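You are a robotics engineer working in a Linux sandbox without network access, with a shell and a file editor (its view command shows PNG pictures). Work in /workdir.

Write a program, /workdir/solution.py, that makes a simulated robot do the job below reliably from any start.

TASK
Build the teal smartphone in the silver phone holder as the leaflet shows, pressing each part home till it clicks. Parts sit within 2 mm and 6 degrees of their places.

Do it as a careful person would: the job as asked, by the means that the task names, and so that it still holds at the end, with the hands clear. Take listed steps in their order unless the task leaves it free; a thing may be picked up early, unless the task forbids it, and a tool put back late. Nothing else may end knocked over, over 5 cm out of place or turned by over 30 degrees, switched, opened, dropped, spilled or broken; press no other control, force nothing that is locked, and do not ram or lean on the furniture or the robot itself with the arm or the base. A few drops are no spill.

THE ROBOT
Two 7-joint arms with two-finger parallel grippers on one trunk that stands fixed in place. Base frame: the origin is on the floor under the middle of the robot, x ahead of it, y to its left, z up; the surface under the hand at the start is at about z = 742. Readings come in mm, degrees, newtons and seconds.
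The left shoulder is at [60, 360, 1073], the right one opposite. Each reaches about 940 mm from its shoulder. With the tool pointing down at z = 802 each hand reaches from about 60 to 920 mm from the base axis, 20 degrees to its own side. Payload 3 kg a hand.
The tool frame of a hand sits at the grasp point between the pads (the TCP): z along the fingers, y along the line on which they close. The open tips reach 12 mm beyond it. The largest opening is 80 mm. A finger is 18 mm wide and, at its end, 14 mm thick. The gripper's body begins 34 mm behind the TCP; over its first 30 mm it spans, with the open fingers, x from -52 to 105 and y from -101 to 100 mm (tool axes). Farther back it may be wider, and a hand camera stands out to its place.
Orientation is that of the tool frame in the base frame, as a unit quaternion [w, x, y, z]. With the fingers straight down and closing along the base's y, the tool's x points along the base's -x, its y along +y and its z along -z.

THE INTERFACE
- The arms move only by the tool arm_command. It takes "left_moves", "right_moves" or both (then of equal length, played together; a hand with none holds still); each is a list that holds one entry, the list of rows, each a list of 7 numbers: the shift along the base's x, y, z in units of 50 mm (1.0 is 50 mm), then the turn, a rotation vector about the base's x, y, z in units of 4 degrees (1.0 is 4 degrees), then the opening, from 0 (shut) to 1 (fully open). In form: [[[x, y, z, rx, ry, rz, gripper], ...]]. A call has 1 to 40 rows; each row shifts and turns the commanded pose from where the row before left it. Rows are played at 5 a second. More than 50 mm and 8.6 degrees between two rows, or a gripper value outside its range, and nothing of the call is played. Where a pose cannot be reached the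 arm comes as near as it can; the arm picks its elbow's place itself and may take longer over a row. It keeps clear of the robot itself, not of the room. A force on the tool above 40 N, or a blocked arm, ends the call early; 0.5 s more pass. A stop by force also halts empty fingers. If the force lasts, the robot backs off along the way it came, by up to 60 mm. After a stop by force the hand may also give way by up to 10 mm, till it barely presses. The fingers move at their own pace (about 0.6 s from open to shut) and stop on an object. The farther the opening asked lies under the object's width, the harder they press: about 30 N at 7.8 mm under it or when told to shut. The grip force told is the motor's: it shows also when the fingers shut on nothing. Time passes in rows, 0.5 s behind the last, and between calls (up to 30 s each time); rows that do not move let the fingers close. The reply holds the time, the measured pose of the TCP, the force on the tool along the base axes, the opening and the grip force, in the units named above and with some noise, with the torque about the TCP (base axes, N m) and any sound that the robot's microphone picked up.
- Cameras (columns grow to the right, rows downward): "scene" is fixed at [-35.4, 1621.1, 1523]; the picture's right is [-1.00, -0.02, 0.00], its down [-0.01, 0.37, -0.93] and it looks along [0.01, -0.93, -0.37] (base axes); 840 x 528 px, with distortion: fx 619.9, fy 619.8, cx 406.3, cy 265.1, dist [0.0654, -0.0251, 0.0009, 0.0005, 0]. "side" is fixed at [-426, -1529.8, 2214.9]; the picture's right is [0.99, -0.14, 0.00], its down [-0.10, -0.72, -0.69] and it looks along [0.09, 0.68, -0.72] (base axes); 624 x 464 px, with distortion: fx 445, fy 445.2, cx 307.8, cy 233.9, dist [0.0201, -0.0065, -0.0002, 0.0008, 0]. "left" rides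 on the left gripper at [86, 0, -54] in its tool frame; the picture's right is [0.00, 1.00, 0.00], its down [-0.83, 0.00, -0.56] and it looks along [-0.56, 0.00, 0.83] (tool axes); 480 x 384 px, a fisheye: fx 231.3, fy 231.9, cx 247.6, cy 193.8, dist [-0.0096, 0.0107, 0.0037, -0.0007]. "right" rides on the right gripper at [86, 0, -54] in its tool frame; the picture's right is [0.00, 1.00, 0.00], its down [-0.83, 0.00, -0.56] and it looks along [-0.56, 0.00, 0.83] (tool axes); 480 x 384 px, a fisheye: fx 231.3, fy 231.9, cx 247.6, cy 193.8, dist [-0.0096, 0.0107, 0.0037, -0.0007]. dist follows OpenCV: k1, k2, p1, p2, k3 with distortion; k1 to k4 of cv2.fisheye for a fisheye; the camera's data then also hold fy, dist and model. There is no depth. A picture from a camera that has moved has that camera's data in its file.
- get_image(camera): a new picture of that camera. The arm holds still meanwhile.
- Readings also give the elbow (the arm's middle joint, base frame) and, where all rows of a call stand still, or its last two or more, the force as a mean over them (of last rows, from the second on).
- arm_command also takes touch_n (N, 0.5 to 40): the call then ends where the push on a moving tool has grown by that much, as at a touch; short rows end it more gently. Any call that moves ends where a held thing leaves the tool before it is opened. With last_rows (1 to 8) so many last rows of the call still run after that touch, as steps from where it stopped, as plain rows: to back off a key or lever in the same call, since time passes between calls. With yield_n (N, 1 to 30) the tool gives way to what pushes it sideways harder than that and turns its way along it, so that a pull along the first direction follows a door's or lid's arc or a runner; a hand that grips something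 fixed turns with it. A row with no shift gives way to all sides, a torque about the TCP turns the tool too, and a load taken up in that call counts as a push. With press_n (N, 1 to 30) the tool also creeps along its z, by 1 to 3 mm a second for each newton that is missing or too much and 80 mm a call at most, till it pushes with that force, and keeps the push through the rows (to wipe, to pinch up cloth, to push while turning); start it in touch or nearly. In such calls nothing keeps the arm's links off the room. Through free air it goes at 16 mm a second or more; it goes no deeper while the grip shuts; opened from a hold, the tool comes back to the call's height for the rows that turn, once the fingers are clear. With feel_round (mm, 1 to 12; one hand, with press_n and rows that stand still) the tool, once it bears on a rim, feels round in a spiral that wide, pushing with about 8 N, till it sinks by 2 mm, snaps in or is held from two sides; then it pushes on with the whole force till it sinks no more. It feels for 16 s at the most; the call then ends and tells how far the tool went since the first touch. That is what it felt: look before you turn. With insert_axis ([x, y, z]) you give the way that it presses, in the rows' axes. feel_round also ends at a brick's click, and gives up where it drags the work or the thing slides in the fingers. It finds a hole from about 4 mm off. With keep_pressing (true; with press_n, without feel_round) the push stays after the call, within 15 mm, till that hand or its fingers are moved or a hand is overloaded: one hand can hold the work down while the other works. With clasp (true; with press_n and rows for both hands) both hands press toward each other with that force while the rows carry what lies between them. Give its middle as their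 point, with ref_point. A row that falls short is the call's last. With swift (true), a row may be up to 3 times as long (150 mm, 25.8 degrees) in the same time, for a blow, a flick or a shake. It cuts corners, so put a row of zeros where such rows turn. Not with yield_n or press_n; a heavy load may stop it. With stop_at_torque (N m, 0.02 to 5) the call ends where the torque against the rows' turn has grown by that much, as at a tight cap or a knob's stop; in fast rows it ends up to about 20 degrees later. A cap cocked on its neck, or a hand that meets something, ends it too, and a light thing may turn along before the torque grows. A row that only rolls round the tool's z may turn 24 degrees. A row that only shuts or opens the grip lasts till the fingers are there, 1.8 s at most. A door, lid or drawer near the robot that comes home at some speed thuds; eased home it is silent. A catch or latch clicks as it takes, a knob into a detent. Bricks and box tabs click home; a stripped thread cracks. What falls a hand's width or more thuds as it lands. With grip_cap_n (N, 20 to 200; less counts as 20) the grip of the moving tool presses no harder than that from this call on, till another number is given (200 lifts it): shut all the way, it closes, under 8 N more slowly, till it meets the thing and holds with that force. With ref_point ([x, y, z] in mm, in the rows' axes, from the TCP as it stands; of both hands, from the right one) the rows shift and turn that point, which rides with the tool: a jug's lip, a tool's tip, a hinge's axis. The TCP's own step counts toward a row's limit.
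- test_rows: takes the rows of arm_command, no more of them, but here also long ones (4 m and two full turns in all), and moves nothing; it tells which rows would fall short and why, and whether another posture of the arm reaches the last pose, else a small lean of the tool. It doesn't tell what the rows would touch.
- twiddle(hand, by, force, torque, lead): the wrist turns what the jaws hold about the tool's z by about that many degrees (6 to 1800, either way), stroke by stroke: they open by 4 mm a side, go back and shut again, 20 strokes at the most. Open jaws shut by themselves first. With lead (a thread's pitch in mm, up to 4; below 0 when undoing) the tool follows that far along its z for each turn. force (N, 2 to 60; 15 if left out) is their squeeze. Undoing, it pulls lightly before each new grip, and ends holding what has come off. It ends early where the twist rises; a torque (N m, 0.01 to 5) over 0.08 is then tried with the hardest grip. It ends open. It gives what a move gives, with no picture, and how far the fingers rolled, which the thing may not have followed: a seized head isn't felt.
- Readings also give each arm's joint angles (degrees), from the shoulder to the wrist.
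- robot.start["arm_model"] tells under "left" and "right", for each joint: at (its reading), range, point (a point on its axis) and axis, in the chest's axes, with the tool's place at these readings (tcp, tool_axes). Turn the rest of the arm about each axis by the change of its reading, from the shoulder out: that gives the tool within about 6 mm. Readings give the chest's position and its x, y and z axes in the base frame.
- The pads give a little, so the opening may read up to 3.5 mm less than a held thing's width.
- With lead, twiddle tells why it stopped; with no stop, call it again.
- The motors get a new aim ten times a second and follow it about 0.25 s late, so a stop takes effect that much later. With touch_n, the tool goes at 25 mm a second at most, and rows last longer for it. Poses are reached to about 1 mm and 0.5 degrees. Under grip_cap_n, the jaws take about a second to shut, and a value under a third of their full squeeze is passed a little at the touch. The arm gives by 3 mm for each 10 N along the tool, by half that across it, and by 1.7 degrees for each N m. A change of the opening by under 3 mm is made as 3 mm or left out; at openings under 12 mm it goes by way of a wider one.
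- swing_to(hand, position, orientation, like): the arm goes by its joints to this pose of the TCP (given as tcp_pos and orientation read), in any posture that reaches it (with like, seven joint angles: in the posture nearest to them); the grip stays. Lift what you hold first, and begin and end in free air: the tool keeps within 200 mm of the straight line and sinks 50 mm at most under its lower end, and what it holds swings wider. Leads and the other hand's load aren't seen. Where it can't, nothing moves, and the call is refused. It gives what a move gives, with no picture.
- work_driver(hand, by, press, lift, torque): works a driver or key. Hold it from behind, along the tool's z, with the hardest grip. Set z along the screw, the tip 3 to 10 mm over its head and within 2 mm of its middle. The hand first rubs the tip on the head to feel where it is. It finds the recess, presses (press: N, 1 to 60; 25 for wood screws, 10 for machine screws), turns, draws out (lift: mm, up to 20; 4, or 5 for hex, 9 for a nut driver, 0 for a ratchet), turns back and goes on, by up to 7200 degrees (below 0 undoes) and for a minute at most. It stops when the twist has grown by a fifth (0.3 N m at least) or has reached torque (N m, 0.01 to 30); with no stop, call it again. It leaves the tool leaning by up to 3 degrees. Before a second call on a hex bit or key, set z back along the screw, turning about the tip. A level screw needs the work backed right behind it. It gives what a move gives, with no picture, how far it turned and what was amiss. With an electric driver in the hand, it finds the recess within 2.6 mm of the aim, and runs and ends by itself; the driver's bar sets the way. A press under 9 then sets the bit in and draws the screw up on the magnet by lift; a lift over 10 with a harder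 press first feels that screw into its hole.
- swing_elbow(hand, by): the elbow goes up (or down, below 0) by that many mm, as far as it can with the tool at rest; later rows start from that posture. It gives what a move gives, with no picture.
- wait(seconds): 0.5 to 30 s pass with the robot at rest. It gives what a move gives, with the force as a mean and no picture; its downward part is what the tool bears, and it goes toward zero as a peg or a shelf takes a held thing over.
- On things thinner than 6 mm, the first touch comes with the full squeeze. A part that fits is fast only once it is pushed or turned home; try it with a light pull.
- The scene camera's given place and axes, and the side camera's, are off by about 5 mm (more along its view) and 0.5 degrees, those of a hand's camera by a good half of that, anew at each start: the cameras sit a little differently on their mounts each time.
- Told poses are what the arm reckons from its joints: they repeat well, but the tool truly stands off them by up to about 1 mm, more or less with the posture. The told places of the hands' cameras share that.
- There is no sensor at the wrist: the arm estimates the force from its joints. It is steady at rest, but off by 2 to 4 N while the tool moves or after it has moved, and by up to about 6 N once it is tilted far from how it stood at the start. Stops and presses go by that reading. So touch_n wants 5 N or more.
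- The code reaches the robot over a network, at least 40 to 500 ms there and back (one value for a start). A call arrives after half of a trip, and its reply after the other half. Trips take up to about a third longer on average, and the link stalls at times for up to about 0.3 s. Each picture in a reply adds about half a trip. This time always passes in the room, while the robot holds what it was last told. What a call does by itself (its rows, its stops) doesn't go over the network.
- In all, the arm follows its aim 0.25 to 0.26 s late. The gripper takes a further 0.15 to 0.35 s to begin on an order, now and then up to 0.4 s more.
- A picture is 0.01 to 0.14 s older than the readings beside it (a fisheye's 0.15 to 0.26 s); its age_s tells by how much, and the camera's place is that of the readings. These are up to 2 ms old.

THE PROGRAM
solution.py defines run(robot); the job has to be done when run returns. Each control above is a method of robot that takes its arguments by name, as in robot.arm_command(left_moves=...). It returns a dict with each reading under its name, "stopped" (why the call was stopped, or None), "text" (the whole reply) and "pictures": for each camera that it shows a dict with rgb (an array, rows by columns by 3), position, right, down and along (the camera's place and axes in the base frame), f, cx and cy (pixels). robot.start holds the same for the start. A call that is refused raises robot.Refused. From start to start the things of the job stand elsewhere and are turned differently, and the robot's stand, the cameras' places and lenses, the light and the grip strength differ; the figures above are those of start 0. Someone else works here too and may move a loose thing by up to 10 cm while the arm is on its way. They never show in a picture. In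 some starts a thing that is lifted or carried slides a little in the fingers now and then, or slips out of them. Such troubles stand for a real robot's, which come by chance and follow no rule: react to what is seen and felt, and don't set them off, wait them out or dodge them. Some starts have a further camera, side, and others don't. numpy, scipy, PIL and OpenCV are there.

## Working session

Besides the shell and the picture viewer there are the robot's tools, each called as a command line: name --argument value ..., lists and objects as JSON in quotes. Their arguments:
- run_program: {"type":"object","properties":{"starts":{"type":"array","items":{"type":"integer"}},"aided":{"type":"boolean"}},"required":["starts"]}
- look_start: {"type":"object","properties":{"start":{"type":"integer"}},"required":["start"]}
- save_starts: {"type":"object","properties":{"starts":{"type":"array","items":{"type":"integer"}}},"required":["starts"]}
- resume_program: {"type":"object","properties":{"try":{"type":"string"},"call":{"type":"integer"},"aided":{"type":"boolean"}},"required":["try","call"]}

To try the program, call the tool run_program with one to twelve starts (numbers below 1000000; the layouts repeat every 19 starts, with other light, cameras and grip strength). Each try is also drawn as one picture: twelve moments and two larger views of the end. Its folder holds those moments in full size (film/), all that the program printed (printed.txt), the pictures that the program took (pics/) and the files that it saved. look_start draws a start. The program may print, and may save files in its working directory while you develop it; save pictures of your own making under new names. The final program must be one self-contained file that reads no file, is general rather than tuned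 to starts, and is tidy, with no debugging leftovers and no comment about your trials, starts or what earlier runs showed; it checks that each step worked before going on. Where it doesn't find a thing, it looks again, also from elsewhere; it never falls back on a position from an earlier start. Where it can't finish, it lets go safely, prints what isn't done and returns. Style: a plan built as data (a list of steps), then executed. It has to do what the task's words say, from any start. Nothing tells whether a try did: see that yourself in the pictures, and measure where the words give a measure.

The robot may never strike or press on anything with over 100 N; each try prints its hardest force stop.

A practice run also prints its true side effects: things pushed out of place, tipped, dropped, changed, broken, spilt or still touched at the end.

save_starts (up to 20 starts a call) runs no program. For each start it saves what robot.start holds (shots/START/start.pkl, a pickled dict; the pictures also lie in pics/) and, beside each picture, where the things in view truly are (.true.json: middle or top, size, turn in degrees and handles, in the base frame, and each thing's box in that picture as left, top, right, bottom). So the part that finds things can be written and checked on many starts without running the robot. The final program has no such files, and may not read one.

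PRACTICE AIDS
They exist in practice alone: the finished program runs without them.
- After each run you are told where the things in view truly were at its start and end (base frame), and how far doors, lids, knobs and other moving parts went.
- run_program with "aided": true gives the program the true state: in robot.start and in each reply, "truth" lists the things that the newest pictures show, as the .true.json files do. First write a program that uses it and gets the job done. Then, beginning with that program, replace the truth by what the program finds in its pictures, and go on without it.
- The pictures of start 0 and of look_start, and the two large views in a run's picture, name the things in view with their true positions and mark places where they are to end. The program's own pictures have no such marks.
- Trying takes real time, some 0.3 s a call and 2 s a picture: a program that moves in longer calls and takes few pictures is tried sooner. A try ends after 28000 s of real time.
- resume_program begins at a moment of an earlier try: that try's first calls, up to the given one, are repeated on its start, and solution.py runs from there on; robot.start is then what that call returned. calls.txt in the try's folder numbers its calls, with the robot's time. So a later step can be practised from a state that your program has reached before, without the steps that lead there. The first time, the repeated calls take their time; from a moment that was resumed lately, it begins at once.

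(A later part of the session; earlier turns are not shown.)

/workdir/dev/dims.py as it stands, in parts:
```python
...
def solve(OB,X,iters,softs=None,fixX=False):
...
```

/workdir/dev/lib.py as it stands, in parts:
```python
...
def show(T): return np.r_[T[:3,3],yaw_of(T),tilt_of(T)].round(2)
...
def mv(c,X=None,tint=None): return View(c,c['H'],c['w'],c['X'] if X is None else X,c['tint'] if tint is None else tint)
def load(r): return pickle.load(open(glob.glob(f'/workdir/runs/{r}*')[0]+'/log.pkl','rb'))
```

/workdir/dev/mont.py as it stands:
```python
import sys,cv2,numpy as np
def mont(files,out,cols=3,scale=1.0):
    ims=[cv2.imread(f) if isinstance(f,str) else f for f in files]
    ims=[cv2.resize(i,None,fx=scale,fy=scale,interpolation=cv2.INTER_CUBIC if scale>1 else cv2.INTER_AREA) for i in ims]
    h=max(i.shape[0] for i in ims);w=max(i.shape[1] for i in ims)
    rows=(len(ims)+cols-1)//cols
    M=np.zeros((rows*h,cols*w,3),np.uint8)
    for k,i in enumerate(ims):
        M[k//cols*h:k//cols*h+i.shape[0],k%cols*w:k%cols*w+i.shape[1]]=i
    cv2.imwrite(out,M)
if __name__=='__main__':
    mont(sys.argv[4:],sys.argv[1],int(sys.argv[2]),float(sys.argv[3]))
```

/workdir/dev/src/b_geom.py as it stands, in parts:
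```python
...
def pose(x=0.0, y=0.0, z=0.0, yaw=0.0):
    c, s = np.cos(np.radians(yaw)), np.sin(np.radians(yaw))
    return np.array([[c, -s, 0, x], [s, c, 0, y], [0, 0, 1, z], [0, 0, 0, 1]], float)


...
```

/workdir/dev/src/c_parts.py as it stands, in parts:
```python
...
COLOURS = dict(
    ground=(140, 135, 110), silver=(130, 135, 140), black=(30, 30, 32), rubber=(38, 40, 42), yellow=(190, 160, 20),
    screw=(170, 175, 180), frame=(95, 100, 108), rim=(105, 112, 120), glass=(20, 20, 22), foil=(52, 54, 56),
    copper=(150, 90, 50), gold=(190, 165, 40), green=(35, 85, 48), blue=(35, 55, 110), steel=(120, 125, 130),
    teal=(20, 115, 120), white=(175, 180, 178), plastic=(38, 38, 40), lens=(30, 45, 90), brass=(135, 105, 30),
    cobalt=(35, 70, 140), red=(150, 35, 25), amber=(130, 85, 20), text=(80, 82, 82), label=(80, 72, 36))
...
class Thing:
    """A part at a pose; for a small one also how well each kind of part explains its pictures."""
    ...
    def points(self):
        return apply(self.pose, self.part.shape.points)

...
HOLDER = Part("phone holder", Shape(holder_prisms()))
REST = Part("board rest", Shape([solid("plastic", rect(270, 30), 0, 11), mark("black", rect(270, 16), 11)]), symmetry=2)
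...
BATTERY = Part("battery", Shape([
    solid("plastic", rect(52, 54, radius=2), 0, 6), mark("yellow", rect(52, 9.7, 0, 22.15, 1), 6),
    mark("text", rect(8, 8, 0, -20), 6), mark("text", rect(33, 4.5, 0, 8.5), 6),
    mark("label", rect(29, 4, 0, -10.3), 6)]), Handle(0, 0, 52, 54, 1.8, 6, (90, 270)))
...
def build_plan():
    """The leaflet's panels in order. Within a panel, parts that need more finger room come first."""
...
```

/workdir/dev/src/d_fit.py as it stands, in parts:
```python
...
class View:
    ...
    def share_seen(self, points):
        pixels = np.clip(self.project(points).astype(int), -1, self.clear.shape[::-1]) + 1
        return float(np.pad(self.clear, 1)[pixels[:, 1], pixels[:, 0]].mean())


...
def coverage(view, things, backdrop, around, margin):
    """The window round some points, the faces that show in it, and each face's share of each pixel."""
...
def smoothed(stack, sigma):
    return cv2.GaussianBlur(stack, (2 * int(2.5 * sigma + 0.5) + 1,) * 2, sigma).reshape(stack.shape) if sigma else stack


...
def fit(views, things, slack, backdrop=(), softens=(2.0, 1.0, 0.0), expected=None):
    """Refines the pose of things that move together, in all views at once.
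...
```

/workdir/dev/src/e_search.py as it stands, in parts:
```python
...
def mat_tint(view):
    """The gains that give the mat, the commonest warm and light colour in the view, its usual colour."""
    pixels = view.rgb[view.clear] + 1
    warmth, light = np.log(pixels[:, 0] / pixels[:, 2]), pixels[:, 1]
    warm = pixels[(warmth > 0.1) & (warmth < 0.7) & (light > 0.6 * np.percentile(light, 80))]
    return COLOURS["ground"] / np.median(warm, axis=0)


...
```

run_program --starts '[1,3,5,8,9,11,12,14,15,17]' --aided true

```text
start 1: the program ran to its end; ended at 190 s after 102 calls; force stops 0; side effects: none; picture: runs/016_start1/film.png
truly, at the start (base frame, mm): phone frame middle [404.0, 34.0, 745.0], turned -8.0 degrees; main board middle [581.0, 125.0, 756.0], turned -90.0 degrees; charging board middle [431.0, -217.0, 745.0], turned 0.0 degrees; processor shield middle [654.0, -124.0, 744.0], turned 102.0 degrees; radio shield middle [584.0, -205.0, 744.0], turned 66.0 degrees; earpiece middle [519.0, -387.0, 745.0], turned -147.0 degrees; main camera middle [348.0, -167.0, 745.0], turned 132.0 degrees; wide camera middle [435.0, -289.0, 745.0], turned 69.0 degrees; zoom camera middle [462.0, -328.0, 745.0], turned -179.0 degrees; loudspeaker middle [505.0, -58.0, 745.0], turned 66.0 degrees; vibration unit middle [521.0, -334.0, 744.0], turned 144.0 degrees; headphone port middle [627.0, -248.0, 745.0], turned 112.0 degrees; slim battery middle [582.0, 215.0, 756.0], turned -90.0 degrees; back cover middle [756.0, 180.0, 748.0], turned 20.0 degrees; lens cap middle [556.0, -322.0, 744.0], turned -101.0 degrees; lens cap middle [486.0, -231.0, 744.0], turned 99.0 degrees
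truly, at the end (base frame, mm): phone frame middle [404.0, 34.0, 745.0], turned -8.0 degrees; main board middle [581.0, 125.0, 756.0], turned -90.0 degrees; charging board middle [431.0, -217.0, 745.0], turned 0.0 degrees; processor shield middle [654.0, -124.0, 744.0], turned 102.0 degrees; radio shield middle [495.0, -199.0, 744.0], turned 64.0 degrees; earpiece middle [519.0, -387.0, 745.0], turned -147.0 degrees; main camera middle [348.0, -167.0, 745.0], turned 132.0 degrees; wide camera middle [435.0, -289.0, 745.0], turned 69.0 degrees; zoom camera middle [462.0, -328.0, 745.0], turned -179.0 degrees; loudspeaker middle [505.0, -58.0, 745.0], turned 66.0 degrees; vibration unit middle [521.0, -334.0, 744.0], turned 144.0 degrees; slim battery middle [582.0, 215.0, 756.0], turned -90.0 degrees; back cover middle [756.0, 180.0, 748.0], turned 20.0 degrees; lens cap middle [486.0, -231.0, 744.0], turned 99.0 degrees; lens cap middle [516.0, -241.0, 744.0], turned -32.0 degrees; fingerprint reader middle [657.0, 39.0, 744.0], turned 65.0 degrees
H [ 533.67 -133.68  740.69  -90.13    0.63    0.48    0.93    0.75] L [ 701.36 -139.68    1.37    0.16]
left [-0.73  0.37  5.83 -0.33  0.25 -0.16] [ 530.88 -128.77  -89.54]
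right [-0.34 -1.84 -5.34 -0.31  0.25  0.16] [ 530.92 -129.65  -90.19]

start 3: the program ran to its end; ended at 171 s after 98 calls; force stops 0; side effects: cc spray tipped; cc brush tipped; cc swabs tipped; cc brush was pushed out of place; cc swabs was pushed out of place; cc cap was pushed out of place; picture: runs/016_start3/film.png
truly, at the start (base frame, mm): phone frame middle [403.0, 4.0, 745.0], turned -2.0 degrees; main board middle [593.0, 174.0, 756.0], turned -90.0 degrees; charging board middle [436.0, -254.0, 745.0], turned -91.0 degrees; processor shield middle [614.0, -15.0, 744.0], turned -99.0 degrees; radio shield middle [535.0, -344.0, 744.0], turned -131.0 degrees; earpiece middle [400.0, -118.0, 745.0], turned -2.0 degrees; main camera middle [599.0, -425.0, 745.0], turned 94.0 degrees; wide camera middle [416.0, -355.0, 745.0], turned -4.0 degrees; zoom camera middle [520.0, -174.0, 745.0], turned -158.0 degrees; loudspeaker middle [684.0, -199.0, 745.0], turned 179.0 degrees; vibration unit middle [452.0, -394.0, 744.0], turned 149.0 degrees; headphone port middle [397.0, -183.0, 745.0], turned 138.0 degrees; slim battery middle [594.0, 264.0, 756.0], turned -90.0 degrees; back cover middle [455.0, 206.0, 748.0], turned -15.0 degrees; lens cap middle [428.0, -171.0, 744.0], turned 71.0 degrees; lens cap middle [394.0, -423.0, 744.0], turned 142.0 degrees
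truly, at the end (base frame, mm): phone frame middle [403.0, 4.0, 745.0], turned -2.0 degrees; main board middle [593.0, 174.0, 756.0], turned -90.0 degrees; charging board middle [436.0, -254.0, 745.0], turned -91.0 degrees; processor shield middle [614.0, -15.0, 744.0], turned -99.0 degrees; radio shield middle [535.0, -344.0, 744.0], turned -131.0 degrees; earpiece middle [400.0, -118.0, 745.0], turned -2.0 degrees; main camera middle [599.0, -425.0, 745.0], turned 94.0 degrees; wide camera middle [416.0, -355.0, 745.0], turned -4.0 degrees; zoom camera middle [520.0, -174.0, 745.0], turned -158.0 degrees; loudspeaker middle [684.0, -199.0, 745.0], turned 179.0 degrees; vibration unit middle [452.0, -394.0, 744.0], turned 149.0 degrees; headphone port middle [397.0, -183.0, 745.0], turned 138.0 degrees; slim battery middle [594.0, 264.0, 756.0], turned -90.0 degrees; back cover middle [455.0, 206.0, 748.0], turned -15.0 degrees; lens cap middle [428.0, -171.0, 744.0], turned 71.0 degrees; lens cap middle [394.0, -423.0, 744.0], turned 142.0 degrees
H [527.56 -84.22 741.29 -90.07   0.6    0.4    0.95   0.72] L [663.88  40.4    2.93   0.37]
left [-0.15 -2.62  1.   -0.12  0.14  0.17] [531.3  -79.74 -90.09]
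right [ 4.11 -1.41  8.41 -0.11  0.4   0.04] [530.49 -80.11 -89.89]

start 5: the program ran to its end; ended at 222 s after 114 calls; force stops 0; side effects: cc spray tipped; cc brush tipped; cc swabs tipped; cc brush was pushed out of place; cc spray was pushed out of place; cc swabs was pushed out of place; picture: runs/016_start5/film.png
truly, at the start (base frame, mm): phone frame middle [415.0, -47.0, 745.0], turned -88.0 degrees; main board middle [571.0, 32.0, 756.0], turned -76.0 degrees; charging board middle [392.0, -51.0, 749.0], turned -32.0 degrees; processor shield middle [325.0, -223.0, 742.0], turned -98.0 degrees; radio shield middle [359.0, -305.0, 744.0], turned 86.0 degrees; earpiece middle [362.0, -449.0, 745.0], turned 33.0 degrees; main camera middle [436.0, -365.0, 745.0], turned 22.0 degrees; wide camera middle [406.0, -467.0, 745.0], turned 12.0 degrees; zoom camera middle [422.0, -304.0, 745.0], turned -50.0 degrees; loudspeaker middle [517.0, -326.0, 745.0], turned 80.0 degrees; vibration unit middle [405.0, -130.0, 744.0], turned -125.0 degrees; headphone port middle [402.0, -350.0, 745.0], turned 14.0 degrees; slim battery middle [550.0, 120.0, 756.0], turned -76.0 degrees; back cover middle [425.0, 151.0, 748.0], turned -66.0 degrees; lens cap middle [347.0, -185.0, 744.0], turned -77.0 degrees; lens cap middle [655.0, -473.0, 744.0], turned 149.0 degrees
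truly, at the end (base frame, mm): phone frame middle [415.0, -47.0, 745.0], turned -88.0 degrees; main board middle [571.0, 32.0, 756.0], turned -76.0 degrees; charging board middle [392.0, -51.0, 749.0], turned -32.0 degrees; processor shield middle [325.0, -223.0, 742.0], turned -98.0 degrees; radio shield middle [359.0, -305.0, 744.0], turned 86.0 degrees; earpiece middle [362.0, -449.0, 745.0], turned 33.0 degrees; main camera middle [436.0, -365.0, 745.0], turned 22.0 degrees; wide camera middle [406.0, -467.0, 745.0], turned 12.0 degrees; zoom camera middle [422.0, -304.0, 745.0], turned -50.0 degrees; loudspeaker middle [517.0, -326.0, 745.0], turned 80.0 degrees; vibration unit middle [405.0, -130.0, 744.0], turned -125.0 degrees; headphone port middle [402.0, -350.0, 745.0], turned 14.0 degrees; slim battery middle [550.0, 120.0, 756.0], turned -76.0 degrees; back cover middle [425.0, 151.0, 748.0], turned -66.0 degrees; lens cap middle [347.0, -185.0, 744.0], turned -77.0 degrees; lens cap middle [374.0, -223.0, 744.0], turned 118.0 degrees
H [ 531.68 -180.63  741.18  -90.18    0.61    0.46    0.93    0.75] L [ 686.33 -220.58    2.82    0.18]
left [ 1.76  3.26  0.3  -0.57  0.19 -0.07] [ 530.86 -180.09  -89.84]
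right [-0.52  0.43 -4.79 -0.01  0.17  0.12] [ 530.14 -179.46  -90.14]

start 8: the program ran to its end; ended at 191 s after 102 calls; force stops 0; side effects: none; picture: runs/016_start8/film.png
truly, at the start (base frame, mm): phone frame middle [443.0, 70.0, 745.0], turned 151.0 degrees; main board middle [622.0, 194.0, 756.0], turned -96.0 degrees; charging board middle [510.0, -169.0, 745.0], turned -101.0 degrees; processor shield middle [421.0, -130.0, 744.0], turned -32.0 degrees; radio shield middle [529.0, -86.0, 744.0], turned 32.0 degrees; earpiece middle [450.0, -335.0, 745.0], turned 102.0 degrees; main camera middle [651.0, -297.0, 745.0], turned 81.0 degrees; wide camera middle [656.0, -369.0, 745.0], turned 18.0 degrees; zoom camera middle [714.0, -173.0, 745.0], turned 42.0 degrees; loudspeaker middle [590.0, -182.0, 745.0], turned 159.0 degrees; vibration unit middle [587.0, 31.0, 744.0], turned 59.0 degrees; headphone port middle [652.0, -212.0, 745.0], turned 57.0 degrees; slim battery middle [632.0, 283.0, 756.0], turned -96.0 degrees; back cover middle [474.0, 282.0, 748.0], turned 47.0 degrees; lens cap middle [593.0, -348.0, 744.0], turned -127.0 degrees; lens cap middle [636.0, -154.0, 744.0], turned 24.0 degrees
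truly, at the end (base frame, mm): phone frame middle [443.0, 70.0, 745.0], turned 151.0 degrees; main board middle [622.0, 194.0, 756.0], turned -96.0 degrees; charging board middle [510.0, -169.0, 745.0], turned -101.0 degrees; processor shield middle [421.0, -130.0, 744.0], turned -32.0 degrees; radio shield middle [529.0, -86.0, 744.0], turned 32.0 degrees; earpiece middle [450.0, -335.0, 745.0], turned 102.0 degrees; zoom camera middle [714.0, -173.0, 745.0], turned 42.0 degrees; loudspeaker middle [590.0, -182.0, 745.0], turned 159.0 degrees; vibration unit middle [587.0, 31.0, 744.0], turned 59.0 degrees; headphone port middle [652.0, -212.0, 745.0], turned 57.0 degrees; slim battery middle [632.0, 283.0, 756.0], turned -96.0 degrees; back cover middle [474.0, 282.0, 748.0], turned 47.0 degrees; lens cap middle [636.0, -154.0, 744.0], turned 24.0 degrees; lens cap middle [542.0, 50.0, 744.0], turned 28.0 degrees; fingerprint reader middle [539.0, 89.0, 744.0], turned 22.0 degrees; cleaning caddy middle [435.0, 615.0, 757.0], turned -90.0 degrees
H [579.91 -29.8  741.37 -89.85   0.61   0.44   0.95   0.71] L [749.92 -31.29  -1.35   0.37]
left [-2.6  -1.13  1.24 -0.37  0.02  0.43] [581.19 -30.83 -90.29]
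right [-0.62  3.42 -1.12 -0.42 -0.    0.22] [580.43 -30.11 -90.22]

start 9: the program ran to its end; ended at 185 s after 102 calls; force stops 0; side effects: none; picture: runs/016_start9/film.png
truly, at the start (base frame, mm): phone frame middle [617.0, 386.0, 745.0], turned -81.0 degrees; main board middle [763.0, 223.0, 756.0], turned -104.0 degrees; charging board middle [576.0, 298.0, 755.0], turned -63.0 degrees; radio shield middle [656.0, -110.0, 744.0], turned 144.0 degrees; earpiece middle [552.0, -77.0, 745.0], turned -44.0 degrees; main camera middle [561.0, -17.0, 745.0], turned 14.0 degrees; zoom camera middle [509.0, -290.0, 745.0], turned 164.0 degrees; loudspeaker middle [541.0, -213.0, 745.0], turned 163.0 degrees; slim battery middle [784.0, 310.0, 756.0], turned -104.0 degrees; back cover middle [585.0, 268.0, 748.0], turned -115.0 degrees; lens cap middle [575.0, 186.0, 744.0], turned -172.0 degrees; lens cap middle [536.0, 28.0, 744.0], turned -7.0 degrees; fingerprint reader middle [632.0, -178.0, 744.0], turned 0.0 degrees; board rest middle [763.0, 223.0, 747.0], turned -104.0 degrees
truly, at the end (base frame, mm): phone frame middle [617.0, 386.0, 745.0], turned -81.0 degrees; main board middle [763.0, 223.0, 756.0], turned -104.0 degrees; charging board middle [576.0, 298.0, 755.0], turned -63.0 degrees; radio shield middle [656.0, -110.0, 744.0], turned 144.0 degrees; earpiece middle [552.0, -77.0, 745.0], turned -44.0 degrees; main camera middle [561.0, -17.0, 745.0], turned 14.0 degrees; zoom camera middle [509.0, -290.0, 745.0], turned 164.0 degrees; loudspeaker middle [541.0, -213.0, 745.0], turned 163.0 degrees; vibration unit middle [649.0, 120.0, 744.0], turned -151.0 degrees; headphone port middle [811.0, -36.0, 745.0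], turned 17.0 degrees; slim battery middle [784.0, 310.0, 756.0], turned -104.0 degrees; back cover middle [585.0, 268.0, 748.0], turned -115.0 degrees; lens cap middle [575.0, 186.0, 744.0], turned -172.0 degrees; lens cap middle [536.0, 28.0, 744.0], turned -7.0 degrees; fingerprint reader middle [632.0, -178.0, 744.0], turned 0.0 degrees; cleaning caddy middle [535.0, 665.0, 757.0], turned -90.0 degrees
H [679.89  19.2  741.23 -90.03   0.9    0.83   0.95   0.68] L [850.72 -11.43   1.47   0.4 ]
left [ 0.7  -0.57  0.68 -0.2  -0.1   0.14] [680.14  21.43 -90.29]
right [-0.14  2.15 -1.12  0.32  0.01  0.05] [680.14  19.99 -89.85]

start 11: the program ran to its end; ended at 226 s after 126 calls; force stops 0; side effects: none; picture: runs/016_start11/film.png
truly, at the start (base frame, mm): phone frame middle [611.0, 132.0, 745.0], turned -12.0 degrees; main board middle [756.0, 208.0, 756.0], turned -100.0 degrees; charging board middle [666.0, 58.0, 745.0], turned 143.0 degrees; processor shield middle [591.0, -179.0, 744.0], turned -45.0 degrees; radio shield middle [754.0, -107.0, 744.0], turned 158.0 degrees; earpiece middle [572.0, 34.0, 745.0], turned -74.0 degrees; main camera middle [787.0, -278.0, 745.0], turned 157.0 degrees; wide camera middle [788.0, -183.0, 745.0], turned 38.0 degrees; zoom camera middle [531.0, 16.0, 745.0], turned 163.0 degrees; loudspeaker middle [554.0, -240.0, 745.0], turned 160.0 degrees; vibration unit middle [623.0, -278.0, 744.0], turned 102.0 degrees; headphone port middle [676.0, -149.0, 745.0], turned -19.0 degrees; slim battery middle [772.0, 297.0, 756.0], turned -100.0 degrees; back cover middle [579.0, 303.0, 748.0], turned -135.0 degrees; lens cap middle [516.0, -210.0, 744.0], turned 143.0 degrees; fingerprint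 reader middle [719.0, -129.0, 744.0], turned -116.0 degrees
truly, at the end (base frame, mm): phone frame middle [611.0, 132.0, 745.0], turned -12.0 degrees; main board middle [756.0, 208.0, 756.0], turned -100.0 degrees; charging board middle [666.0, 58.0, 745.0], turned 143.0 degrees; processor shield middle [591.0, -179.0, 744.0], turned -45.0 degrees; earpiece middle [572.0, 34.0, 745.0], turned -74.0 degrees; main camera middle [787.0, -278.0, 745.0], turned 157.0 degrees; zoom camera middle [531.0, 16.0, 745.0], turned 163.0 degrees; loudspeaker middle [554.0, -240.0, 745.0], turned 160.0 degrees; slim battery middle [772.0, 297.0, 756.0], turned -100.0 degrees; back cover middle [579.0, 303.0, 748.0], turned -135.0 degrees; lens cap middle [516.0, -210.0, 744.0], turned 143.0 degrees; cleaning caddy middle [535.0, 615.0, 757.0], turned -90.0 degrees; dust brush middle [715.0, 525.0, 793.0], turned -90.0 degrees; swab tube middle [717.0, 585.0, 784.0], turned -90.0 degrees; spray cap middle [720.0, 650.0, 756.0], turned -90.0 degrees; screen cleaner bottle middle [720.0, 715.0, 791.0], turned -90.0 degrees
H [672.69 -27.81 742.05 -89.78   0.66   0.37   0.9    0.71] L [829.32   2.14  -2.78   0.24]
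left [0.65 3.01 1.99 0.09 0.31 0.11] [679.42 -29.   -89.75]
right [-2.56  4.35  1.52 -0.19 -0.21  0.07] [679.81 -30.21 -89.96]

start 12: the program ran to its end; ended at 199 s after 118 calls; force stops 0; side effects: none; picture: runs/016_start12/film.png
truly, at the start (base frame, mm): phone frame middle [508.0, 35.0, 745.0], turned -94.0 degrees; main board middle [643.0, 171.0, 756.0], turned -95.0 degrees; charging board middle [428.0, 39.0, 748.0], turned -112.0 degrees; processor shield middle [640.0, -20.0, 744.0], turned 34.0 degrees; radio shield middle [630.0, -310.0, 744.0], turned -12.0 degrees; earpiece middle [715.0, -212.0, 745.0], turned 80.0 degrees; main camera middle [640.0, -223.0, 745.0], turned 79.0 degrees; wide camera middle [596.0, -154.0, 745.0], turned -128.0 degrees; zoom camera middle [404.0, -423.0, 745.0], turned -36.0 degrees; loudspeaker middle [591.0, -222.0, 745.0], turned -164.0 degrees; vibration unit middle [398.0, -148.0, 744.0], turned -84.0 degrees; headphone port middle [569.0, -166.0, 745.0], turned 3.0 degrees; slim battery middle [651.0, 261.0, 756.0], turned -95.0 degrees; back cover middle [491.0, 175.0, 748.0], turned 125.0 degrees; lens cap middle [571.0, -276.0, 744.0], turned 50.0 degrees; lens cap middle [632.0, -165.0, 744.0], turned 22.0 degrees
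truly, at the end (base frame, mm): phone frame middle [508.0, 35.0, 745.0], turned -94.0 degrees; main board middle [643.0, 171.0, 756.0], turned -95.0 degrees; charging board middle [428.0, 39.0, 748.0], turned -112.0 degrees; processor shield middle [640.0, -20.0, 744.0], turned 34.0 degrees; wide camera middle [596.0, -154.0, 745.0], turned -128.0 degrees; zoom camera middle [404.0, -423.0, 745.0], turned -36.0 degrees; loudspeaker middle [591.0, -222.0, 745.0], turned -164.0 degrees; vibration unit middle [398.0, -148.0, 744.0], turned -84.0 degrees; headphone port middle [569.0, -166.0, 745.0], turned 3.0 degrees; slim battery middle [651.0, 261.0, 756.0], turned -95.0 degrees; back cover middle [491.0, 175.0, 748.0], turned 125.0 degrees; lens cap middle [444.0, -97.0, 744.0], turned 175.0 degrees; fingerprint reader middle [565.0, -318.0, 744.0], turned -17.0 degrees; cleaning caddy middle [435.0, 565.0, 757.0], turned -90.0 degrees; dust brush middle [615.0, 475.0, 793.0], turned -90.0 degrees; swab tube middle [617.0, 535.0, 784.0], turned -90.0 degrees
H [578.35 -82.52 740.38 -90.29   0.82   0.74   0.96   0.72] L [755.81 -90.9   -0.29   0.41]
left [ 0.43 -1.86 -1.12 -0.28  0.07  0.29] [578.61 -80.   -90.54]
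right [-0.65  2.1  -4.66  0.    0.16  0.42] [579.48 -79.59 -90.58]

start 14: the program ran to its end; ended at 194 s after 110 calls; force stops 0; side effects: none; picture: runs/016_start14/film.png
truly, at the start (base frame, mm): phone frame middle [443.0, 339.0, 745.0], turned -92.0 degrees; main board middle [604.0, 230.0, 756.0], turned -105.0 degrees; charging board middle [431.0, -76.0, 750.0], turned -29.0 degrees; processor shield middle [581.0, -301.0, 744.0], turned 39.0 degrees; radio shield middle [381.0, -121.0, 744.0], turned 69.0 degrees; earpiece middle [546.0, -159.0, 745.0], turned -157.0 degrees; main camera middle [571.0, -121.0, 745.0], turned -31.0 degrees; wide camera middle [482.0, -274.0, 745.0], turned -49.0 degrees; zoom camera middle [649.0, 53.0, 745.0], turned -22.0 degrees; loudspeaker middle [613.0, -133.0, 745.0], turned 47.0 degrees; vibration unit middle [347.0, -363.0, 744.0], turned 63.0 degrees; headphone port middle [606.0, -247.0, 745.0], turned -55.0 degrees; slim battery middle [627.0, 317.0, 756.0], turned -105.0 degrees; back cover middle [423.0, 70.0, 748.0], turned 119.0 degrees; lens cap middle [504.0, -143.0, 744.0], turned 34.0 degrees; lens cap middle [413.0, -169.0, 744.0], turned 106.0 degrees
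truly, at the end (base frame, mm): phone frame middle [443.0, 339.0, 745.0], turned -92.0 degrees; main board middle [604.0, 230.0, 756.0], turned -105.0 degrees; charging board middle [431.0, -76.0, 750.0], turned -29.0 degrees; processor shield middle [581.0, -301.0, 744.0], turned 39.0 degrees; radio shield middle [381.0, -121.0, 744.0], turned 69.0 degrees; earpiece middle [546.0, -159.0, 745.0], turned -157.0 degrees; main camera middle [571.0, -121.0, 745.0], turned -31.0 degrees; wide camera middle [482.0, -274.0, 745.0], turned -49.0 degrees; zoom camera middle [649.0, 53.0, 745.0], turned -22.0 degrees; loudspeaker middle [613.0, -133.0, 745.0], turned 47.0 degrees; vibration unit middle [347.0, -363.0, 744.0], turned 63.0 degrees; slim battery middle [627.0, 317.0, 756.0], turned -105.0 degrees; back cover middle [423.0, 70.0, 748.0], turned 119.0 degrees; lens cap middle [504.0, -143.0, 744.0], turned 34.0 degrees; lens cap middle [647.0, -56.0, 744.0], turned -61.0 degrees; lens cap middle [413.0, -169.0, 744.0], turned 106.0 degrees
H [533.8  -33.9  741.45 -90.     0.53   0.11   0.93   0.7 ] L [696.31 -32.13   1.5    0.38]
left [-2.09 -0.1   1.38 -0.26 -0.28 -0.07] [530.86 -28.31 -89.97]
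right [ 2.12 -0.43 -1.81  0.35  0.26 -0.3 ] [529.97 -29.8  -89.65]

start 15: the program ran to its end; ended at 209 s after 118 calls; force stops 0; side effects: none; picture: runs/016_start15/film.png
truly, at the start (base frame, mm): phone frame middle [602.0, 28.0, 745.0], turned 121.0 degrees; main board middle [749.0, 181.0, 756.0], turned -84.0 degrees; charging board middle [608.0, -147.0, 745.0], turned 156.0 degrees; processor shield middle [621.0, -269.0, 744.0], turned 18.0 degrees; radio shield middle [802.0, -270.0, 744.0], turned 63.0 degrees; earpiece middle [510.0, -338.0, 745.0], turned 157.0 degrees; main camera middle [635.0, -306.0, 745.0], turned 166.0 degrees; wide camera middle [595.0, -330.0, 745.0], turned -66.0 degrees; zoom camera middle [502.0, -96.0, 745.0], turned 102.0 degrees; loudspeaker middle [740.0, -194.0, 745.0], turned -171.0 degrees; vibration unit middle [692.0, -224.0, 744.0], turned 2.0 degrees; headphone port middle [497.0, -261.0, 745.0], turned 24.0 degrees; slim battery middle [740.0, 270.0, 756.0], turned -84.0 degrees; back cover middle [617.0, 233.0, 748.0], turned -1.0 degrees; lens cap middle [663.0, -398.0, 744.0], turned -5.0 degrees; lens cap middle [546.0, -247.0, 744.0], turned 163.0 degrees
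truly, at the end (base frame, mm): phone frame middle [602.0, 28.0, 745.0], turned 121.0 degrees; main board middle [749.0, 181.0, 756.0], turned -84.0 degrees; charging board middle [608.0, -147.0, 745.0], turned 156.0 degrees; processor shield middle [621.0, -269.0, 744.0], turned 18.0 degrees; earpiece middle [510.0, -338.0, 745.0], turned 157.0 degrees; main camera middle [635.0, -306.0, 745.0], turned 166.0 degrees; wide camera middle [595.0, -330.0, 745.0], turned -66.0 degrees; zoom camera middle [502.0, -96.0, 745.0], turned 102.0 degrees; loudspeaker middle [791.0, -248.0, 745.0], turned 171.0 degrees; headphone port middle [497.0, -261.0, 745.0], turned 24.0 degrees; slim battery middle [740.0, 270.0, 756.0], turned -84.0 degrees; back cover middle [617.0, 233.0, 748.0], turned -1.0 degrees; lens cap middle [801.0, -27.0, 744.0], turned -133.0 degrees; lens cap middle [546.0, -247.0, 744.0], turned 163.0 degrees; fingerprint reader middle [514.0, -158.0, 744.0], turned -126.0 degrees; cleaning caddy middle [535.0, 565.0, 757.0], turned -90.0 degrees
H [678.46 -82.2  741.65 -90.09   0.77   0.66   0.95   0.71] L [848.63  27.55  -0.09   0.39]
left [ 1.03  1.24  2.35 -0.17  0.22  0.15] [681.14 -79.62 -90.47]
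right [ 2.54  2.19 -1.81  0.13 -0.25  0.13] [680.43 -78.96 -90.26]

start 17: the program ran to its end; ended at 173 s after 102 calls; force stops 0; side effects: none; picture: runs/016_start17/film.png
truly, at the start (base frame, mm): phone frame middle [568.0, 283.0, 745.0], turned 145.0 degrees; main board middle [688.0, 171.0, 756.0], turned -88.0 degrees; charging board middle [510.0, 141.0, 756.0], turned 60.0 degrees; processor shield middle [471.0, -221.0, 744.0], turned -24.0 degrees; radio shield middle [533.0, -194.0, 744.0], turned 41.0 degrees; earpiece middle [458.0, -123.0, 745.0], turned 175.0 degrees; main camera middle [501.0, -35.0, 745.0], turned -2.0 degrees; wide camera middle [536.0, -388.0, 745.0], turned 66.0 degrees; zoom camera middle [673.0, -386.0, 745.0], turned 78.0 degrees; loudspeaker middle [662.0, -190.0, 745.0], turned 165.0 degrees; slim battery middle [685.0, 261.0, 756.0], turned -88.0 degrees; back cover middle [520.0, 149.0, 748.0], turned -80.0 degrees; lens cap middle [576.0, -252.0, 744.0], turned 13.0 degrees; lens cap middle [431.0, -285.0, 743.0], turned -134.0 degrees; fingerprint reader middle [508.0, -337.0, 744.0], turned -64.0 degrees; board rest middle [688.0, 171.0, 747.0], turned -88.0 degrees
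truly, at the end (base frame, mm): phone frame middle [568.0, 283.0, 745.0], turned 145.0 degrees; main board middle [688.0, 171.0, 756.0], turned -88.0 degrees; charging board middle [510.0, 141.0, 756.0], turned 60.0 degrees; processor shield middle [471.0, -221.0, 744.0], turned -24.0 degrees; radio shield middle [552.0, -241.0, 744.0], turned 50.0 degrees; earpiece middle [458.0, -123.0, 745.0], turned 175.0 degrees; main camera middle [501.0, -35.0, 745.0], turned -2.0 degrees; wide camera middle [536.0, -388.0, 745.0], turned 66.0 degrees; zoom camera middle [673.0, -386.0, 745.0], turned 78.0 degrees; loudspeaker middle [662.0, -190.0, 745.0], turned 165.0 degrees; slim battery middle [685.0, 261.0, 756.0], turned -88.0 degrees; back cover middle [520.0, 149.0, 748.0], turned -80.0 degrees; lens cap middle [703.0, -25.0, 744.0], turned 78.0 degrees; lens cap middle [431.0, -285.0, 743.0], turned -134.0 degrees; fingerprint reader middle [508.0, -337.0, 744.0], turned -64.0 degrees; cleaning caddy middle [485.0, 565.0, 757.0], turned -90.0 degrees
H [627.07 -80.86 743.24 -89.92   0.81   0.72   0.94   0.74] L [802.04 -55.63   0.08   0.36]
left [-1.41  0.07  3.3  -0.36  0.07  0.45] [631.32 -80.45 -90.47]
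right [-1.49 -0.11 -2.23 -0.24  0.02 -0.15] [630.55 -80.11 -89.58]
```

```bash
cd /workdir/dev && cat > t7.py <<'E'
from lib import *
for r in (3,5):
    L=load(f'016_start{r}/../016_start{r}')
    for i,c in enumerate(L):
        t=[(t['name'],t['centre'],t['size'],t['tilt']) for t in c['truth'] if t['name'] in('dust brush','swab tube','screen cleaner bottle','cleaning caddy','spray cap')]
        if c['hand']=='left': print(r,i,c['tag'],show(c['H']).round()[:4],t[:2])
E
python t7.py | cut -c1-200; ls ../runs/016_start5 ../runs/016_start5/film
```

```text
3 0 over [ 450.  200. 1050.    0.] []
3 2 over [ 620.  200. 1050.    0.] []
3 4 cal [528. -85. 872.  47.] []
3 5 cal [528. -84. 827.  47.] []
3 6 cal [528. -84. 827. -34.] []
3 7 cal [ 528.  -84.  827. -124.] []
3 8 cal [528. -84. 827. 146.] []
3 9 cal [527. -85. 872. 146.] []
3 10 survey [700. 110. 887.  -0.] []
3 11 survey [540. 110. 887.  -0.] []
3 12 survey [381. 111. 887.   0.] []
3 13 survey [380. 320. 886.  -0.] []
3 14 survey [541. 320. 887.  -0.] []
3 15 survey [700. 320. 887.  -0.] []
3 31 slim battery [594. 264. 787.  10.] []
3 32 slim battery [594. 264. 787. -60.] []
3 33 spray cap [570. 600. 787.  45.] []
3 34 spray cap [570. 601. 787. -25.] []
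5 0 over [ 450.  200. 1050.    0.] []
5 2 over [ 620.  200. 1049.    0.] []
5 4 cal [ 531. -182.  872.   41.] []
5 5 cal [ 532. -181.  827.   41.] []
5 6 cal [ 532. -181.  827.  -39.] []
5 7 cal [ 531. -181.  827. -129.] []
5 8 cal [ 532. -181.  827.  141.] []
5 9 cal [ 531. -181.  872.  141.] []
5 10 survey [701. 110. 887.  -0.] []
5 11 survey [541. 110. 887.  -0.] []
5 12 survey [381. 110. 887.   0.] []
5 13 survey [381. 320. 887.   0.] []
5 14 survey [541. 320. 887.   0.] []
5 15 survey [700. 320. 886.   0.] []
5 31 slim battery [550. 120. 787.  -6.] []
5 32 slim battery [551. 120. 787. -76.] []
5 33 spray cap [570. 500. 787.  35.] []
5 34 spray cap [570. 499. 787. -35.] []
../runs/016_start5:
calls.txt
film
film.png
log.pkl
pics
printed.txt
solution.py

../runs/016_start5/film:
00_0s.png
01_11s.png
02_33s.png
03_55s.png
04_67s.png
05_85s.png
06_105s.png
07_127s.png
08_144s.png
09_167s.png
10_199s.png
11_222s.png
```

View /workdir/runs/016_start5/film.png

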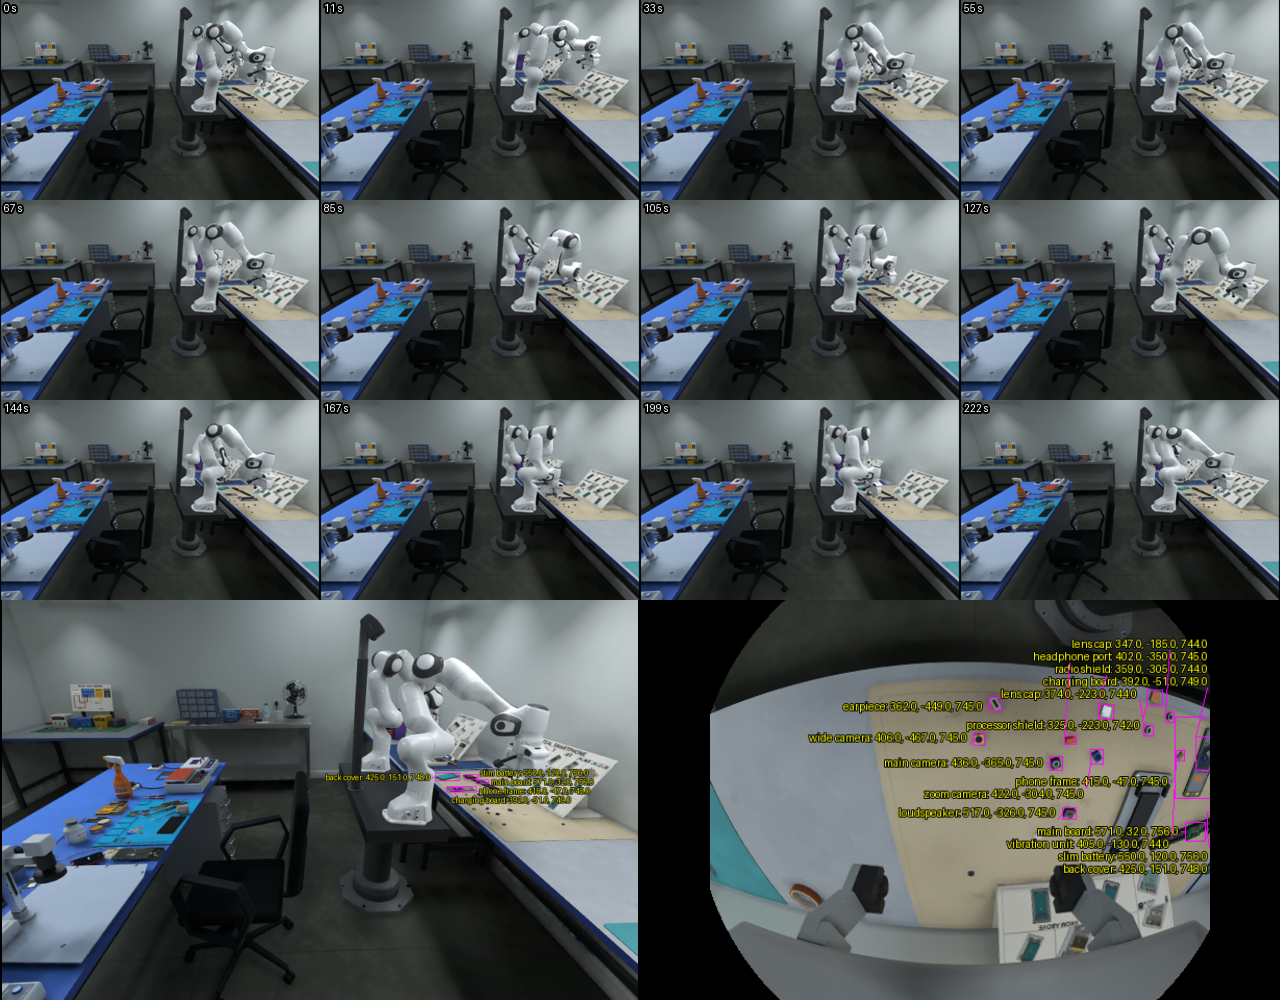

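```bash
cd /workdir/dev && cat >> lib.py <<'E'
DS={2:'015_start2',6:'015_start6',**{s:f'016_start{s}' for s in(1,3,5,8,9,11,12,14,15,17)}}
def load(r): return pickle.load(open(f'/workdir/runs/{DS.get(r,r)}/log.pkl','rb'))
PARTS={p.name:p for p in [s.part for s in build_plan()]+[REST,HOLDER]}; PARTS['slim battery']=BATTERY
def tthing(t):
    p=PARTS.get(t['name'])
    return p and Thing(p,pose(*t['centre'][:2],t['foot_top_z'][0],t['yaw']))
HP={2:(680,-180),6:(580,-180),1:(530,-130),3:(530,-80),5:(530,-180),8:(580,-30),9:(680,20),11:(680,-30),12:(580,-80),14:(530,-30),15:(680,-80),17:(630,-80)}
def holder(s): return Thing(HOLDER,pose(HP[s][0]+.4,HP[s][1],742,-90))
E
cat > t8.py <<'E'
from lib import *
acc={}
for s in DS:
    L=load(s)
    print(s,[np.round(mat_tint(mv(c))[1],2) for c in L if c['hand']=='right'][:26:2], L[1]['tint'].round(2))
    for c in L:
        if c['tag'] in('over','cal'): continue
        v=mv(c)
        for t in c['truth']:
            T=tthing(t)
            if not T or t['tilt']>2: continue
            d=np.linalg.norm(v.camera[:3,3]-T.pose[:3,3])
            if d>(150 if T.part.small else 240) or v.share_seen(T.points())<.9: continue
            f=fit([v],[T],(3,3,.3,.3,.3,3),softens=(2,1,0)); T.pose=f.pose
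            w,faces,sh=coverage(v,[T],(),T.points(),8); sh=smoothed(sh,.8); m=v.clear[w]; A=sh[m]; col=np.linalg.solve(A.T@A+1e-3*np.eye(A.shape[1]),A.T@v.rgb[w][m])
            g=col[[i for i,f_ in enumerate(faces) if f_[0]=='ground'][0]]
            for i,fc in enumerate(faces):
                if (A[:,i]**2).sum()>6 and fc[0]!='ground': acc.setdefault((T.part.name,fc[0],'top' if fc[1] is None else 'side'),[]).append(col[i])
            acc.setdefault((T.part.name,'score','-'),[]).append([f.score*100,f.likeness*100,g[1]])
pickle.dump(acc,open('cols.pkl','wb'))
for k in sorted(acc):
    a=np.array(acc[k]); print(*k,len(a),np.median(a,0).round().astype(int),np.percentile(a[:,1],(10,90)).round().astype(int),COLOURS.get(k[1],''))
E
python t8.py | sed 's/np.float..(\([0-9.]*\))/\1/g'
```

```text
2 [0.96, 1.16, 1.13, 1.14, 1.21, 1.04, 1.01, 1.24, 0.97, 1.19, 1.14, 1.05, 1.19] [1. 1. 1.]
6 [0.89, 1.01, 0.97, 0.94, 0.98, 0.94, 0.99, 1.13, 1.01, 1.13, 1.3, 1.17, 1.06] [1. 1. 1.]
1 [0.95, 1.02, 1.06, 1.0, 1.15, 1.02, 1.03, 1.13, 0.99, 1.2, 1.22, 1.13, 1.28] [1. 1. 1.]
3 [0.92, 1.03, 1.02, 0.9, 1.16, 0.98, 1.11, 1.16, 1.01, 1.25, 1.2, 1.25, 1.44] [1. 1. 1.]
5 [0.85, 1.18, 1.25, 1.25, 1.14, 1.14, 1.21, 1.12, 1.01, 1.07, 1.11, 1.15, 1.34] [1. 1. 1.]
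8 [0.88, 1.14, 1.12, 0.97, 1.11, 1.01, 1.02, 1.12, 0.96, 1.28, 1.29, 1.27, 1.33] [1. 1. 1.]
9 [0.88, 1.13, 1.12, 0.99, 1.2, 0.97, 0.97, 1.08, 0.97, 1.35, 1.26, 1.44, 1.51] [1. 1. 1.]
11 [0.66, 1.15, 1.21, 1.18, 1.24, 0.99, 1.05, 1.26, 1.06, 1.29, 1.42, 1.41, 1.3] [1. 1. 1.]
12 [0.85, 1.01, 1.1, 1.07, 1.07, 0.97, 1.03, 1.13, 0.92, 1.21, 1.13, 1.26, 1.28] [1. 1. 1.]
14 [1.06, 0.93, 1.18, 0.98, 1.01, 0.97, 1.01, 1.14, 0.91, 1.17, 1.3, 1.1, 1.31] [1. 1. 1.]
15 [0.81, 0.97, 1.1, 1.06, 1.04, 1.06, 1.03, 1.13, 0.98, 1.07, 1.16, 1.25, 1.0] [1. 1. 1.]
17 [0.94, 0.94, 1.03, 0.95, 0.93, 0.95, 0.95, 1.11, 0.97, 1.1, 1.24, 1.16, 1.07] [1. 1. 1.]
back cover plastic top 18 [17 20 17] [ 6 36] (38, 38, 40)
back cover score - 18 [ 87  70 115] [55 78] 
back cover steel side 25 [27 51 52] [35 79] (120, 125, 130)
back cover steel top 18 [101 118 116] [ 97 218] (120, 125, 130)
back cover teal side 24 [20 45 44] [30 60] (20, 115, 120)
back cover teal top 18 [ 40 108 112] [ 88 126] (20, 115, 120)
battery label top 31 [100  90  44] [ 68 109] (80, 72, 36)
battery plastic side 41 [17 17 14] [-26  31] (38, 38, 40)
battery plastic top 31 [35 37 36] [27 65] (38, 38, 40)
battery score - 31 [52 49 72] [34 59] 
battery text top 31 [93 97 95] [ 79 118] (80, 82, 82)
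battery yellow top 31 [152 129  37] [ 96 159] (190, 160, 20)
board rest black top 4 [30 35 32] [33 39] (30, 30, 32)
board rest plastic side 4 [27 32 29] [31 34] (38, 38, 40)
board rest plastic top 4 [35 43 40] [40 48] (38, 38, 40)
board rest score - 4 [ 22  18 101] [10 27] 
charging board black side 61 [10 15 25] [-3 29] (30, 30, 32)
charging board black top 45 [17 20 24] [13 34] (30, 30, 32)
charging board blue side 43 [31 32 24] [-3 61] (35, 55, 110)
charging board blue top 45 [44 56 77] [36 70] (35, 55, 110)
charging board score - 45 [ 85  53 104] [25 63] 
charging board silver side 63 [30 35 38] [17 56] (130, 135, 140)
charging board silver top 45 [130 138 135] [100 184] (130, 135, 140)
earpiece black top 27 [31 33 32] [22 38] (30, 30, 32)
earpiece score - 27 [96 92 92] [89 93] 
earpiece white side 45 [66 68 60] [54 80] (175, 180, 178)
earpiece white top 27 [147 151 141] [134 171] (175, 180, 178)
fingerprint reader score - 19 [92 53 99] [44 62] 
fingerprint reader silver top 19 [99 81 41] [ 54 175] (130, 135, 140)
fingerprint reader white side 31 [64 65 58] [53 86] (175, 180, 178)
fingerprint reader white top 19 [152 156 145] [123 178] (175, 180, 178)
headphone port gold top 39 [137 104  53] [ 77 174] (190, 165, 40)
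headphone port red side 61 [60 18 13] [10 26] (150, 35, 25)
headphone port red top 39 [112  40  28] [30 51] (150, 35, 25)
headphone port score - 39 [93 84 97] [73 87] 
lens cap black side 158 [11 12  9] [ 5 24] (30, 30, 32)
lens cap black top 73 [26 29 25] [ 4 59] (30, 30, 32)
lens cap glass top 101 [24 27 31] [16 87] (20, 20, 22)
lens cap lens top 101 [32 44 73] [35 66] (30, 45, 90)
lens cap score - 101 [96 85 98] [62 90] 
lens cap steel top 101 [123 129 124] [ 97 214] (120, 125, 130)
loudspeaker plastic side 47 [14 13 10] [ 8 22] (38, 38, 40)
loudspeaker plastic top 32 [31 33 32] [25 42] (38, 38, 40)
loudspeaker score - 32 [95 89 94] [82 93] 
loudspeaker silver top 32 [120 126 123] [ 96 168] (130, 135, 140)
main board black side 48 [-1  9  4] [-6 32] (30, 30, 32)
main board black top 32 [22 28 22] [19 38] (30, 30, 32)
main board green side 35 [-13 -12 -16] [-33  19] (35, 85, 48)
main board green top 32 [41 67 48] [51 92] (35, 85, 48)
main board rubber top 32 [32 36 36] [21 59] (38, 40, 42)
main board score - 32 [69 36 75] [22 40] 
main board silver side 47 [28 38 32] [20 51] (130, 135, 140)
main board silver top 32 [114 122 118] [ 97 214] (130, 135, 140)
main board steel side 42 [36 46 38] [33 86] (120, 125, 130)
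main board steel top 32 [ 94 103 100] [ 84 169] (120, 125, 130)
main camera glass top 31 [23 27 31] [17 51] (20, 20, 22)
main camera lens top 31 [32 43 71] [34 58] (30, 45, 90)
main camera plastic side 51 [14 14 12] [ 8 24] (38, 38, 40)
main camera plastic top 31 [29 30 29] [21 42] (38, 38, 40)
main camera score - 31 [96 87 93] [73 90] 
main camera steel top 31 [112 122 125] [102 216] (120, 125, 130)
phone frame copper top 11 [140  97  63] [ 85 106] (150, 90, 50)
phone frame foil top 11 [45 49 48] [32 65] (52, 54, 56)
phone frame frame side 10 [  6  -3 -16] [-25  13] (95, 100, 108)
phone frame frame top 11 [87 94 96] [ 72 103] (95, 100, 108)
phone frame glass side 10 [32 31 26] [-24  57] (20, 20, 22)
phone frame gold top 11 [161 139  39] [123 158] (190, 165, 40)
phone frame rim side 24 [21 23 24] [ 7 52] (105, 112, 120)
phone frame rim top 11 [88 95 93] [ 75 106] (105, 112, 120)
phone frame score - 11 [ 81  64 117] [62 74] 
processor shield black top 7 [60 31 14] [24 47] (30, 30, 32)
processor shield copper side 47 [49 29 14] [19 39] (150, 90, 50)
processor shield copper top 31 [113  71  43] [ 56 118] (150, 90, 50)
processor shield score - 31 [87 72 90] [51 83] 
radio shield black top 6 [66 73 73] [ 46 115] (30, 30, 32)
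radio shield score - 35 [89 65 91] [33 77] 
radio shield steel side 53 [47 47 41] [34 56] (120, 125, 130)
radio shield steel top 35 [109 116 112] [ 92 187] (120, 125, 130)
vibration unit amber top 37 [90 66 29] [50 81] (130, 85, 20)
vibration unit score - 37 [93 75 94] [39 82] 
vibration unit steel side 57 [49 49 43] [38 66] (120, 125, 130)
vibration unit steel top 37 [107 115 110] [ 84 180] (120, 125, 130)
wide camera black top 38 [26 26 24] [22 47] (30, 30, 32)
wide camera brass side 63 [60 47 17] [38 67] (135, 105, 30)
wide camera brass top 38 [123 107  53] [ 83 190] (135, 105, 30)
wide camera lens top 38 [33 45 78] [39 65] (30, 45, 90)
wide camera score - 38 [92 76 96] [51 80] 
zoom camera black top 28 [22 27 36] [21 48] (30, 30, 32)
zoom camera cobalt side 44 [17 28 47] [19 44] (35, 70, 140)
zoom camera cobalt top 28 [36 56 97] [44 70] (35, 70, 140)
zoom camera lens top 28 [37 47 72] [36 64] (30, 45, 90)
zoom camera score - 28 [89 86 96] [78 89] 
```

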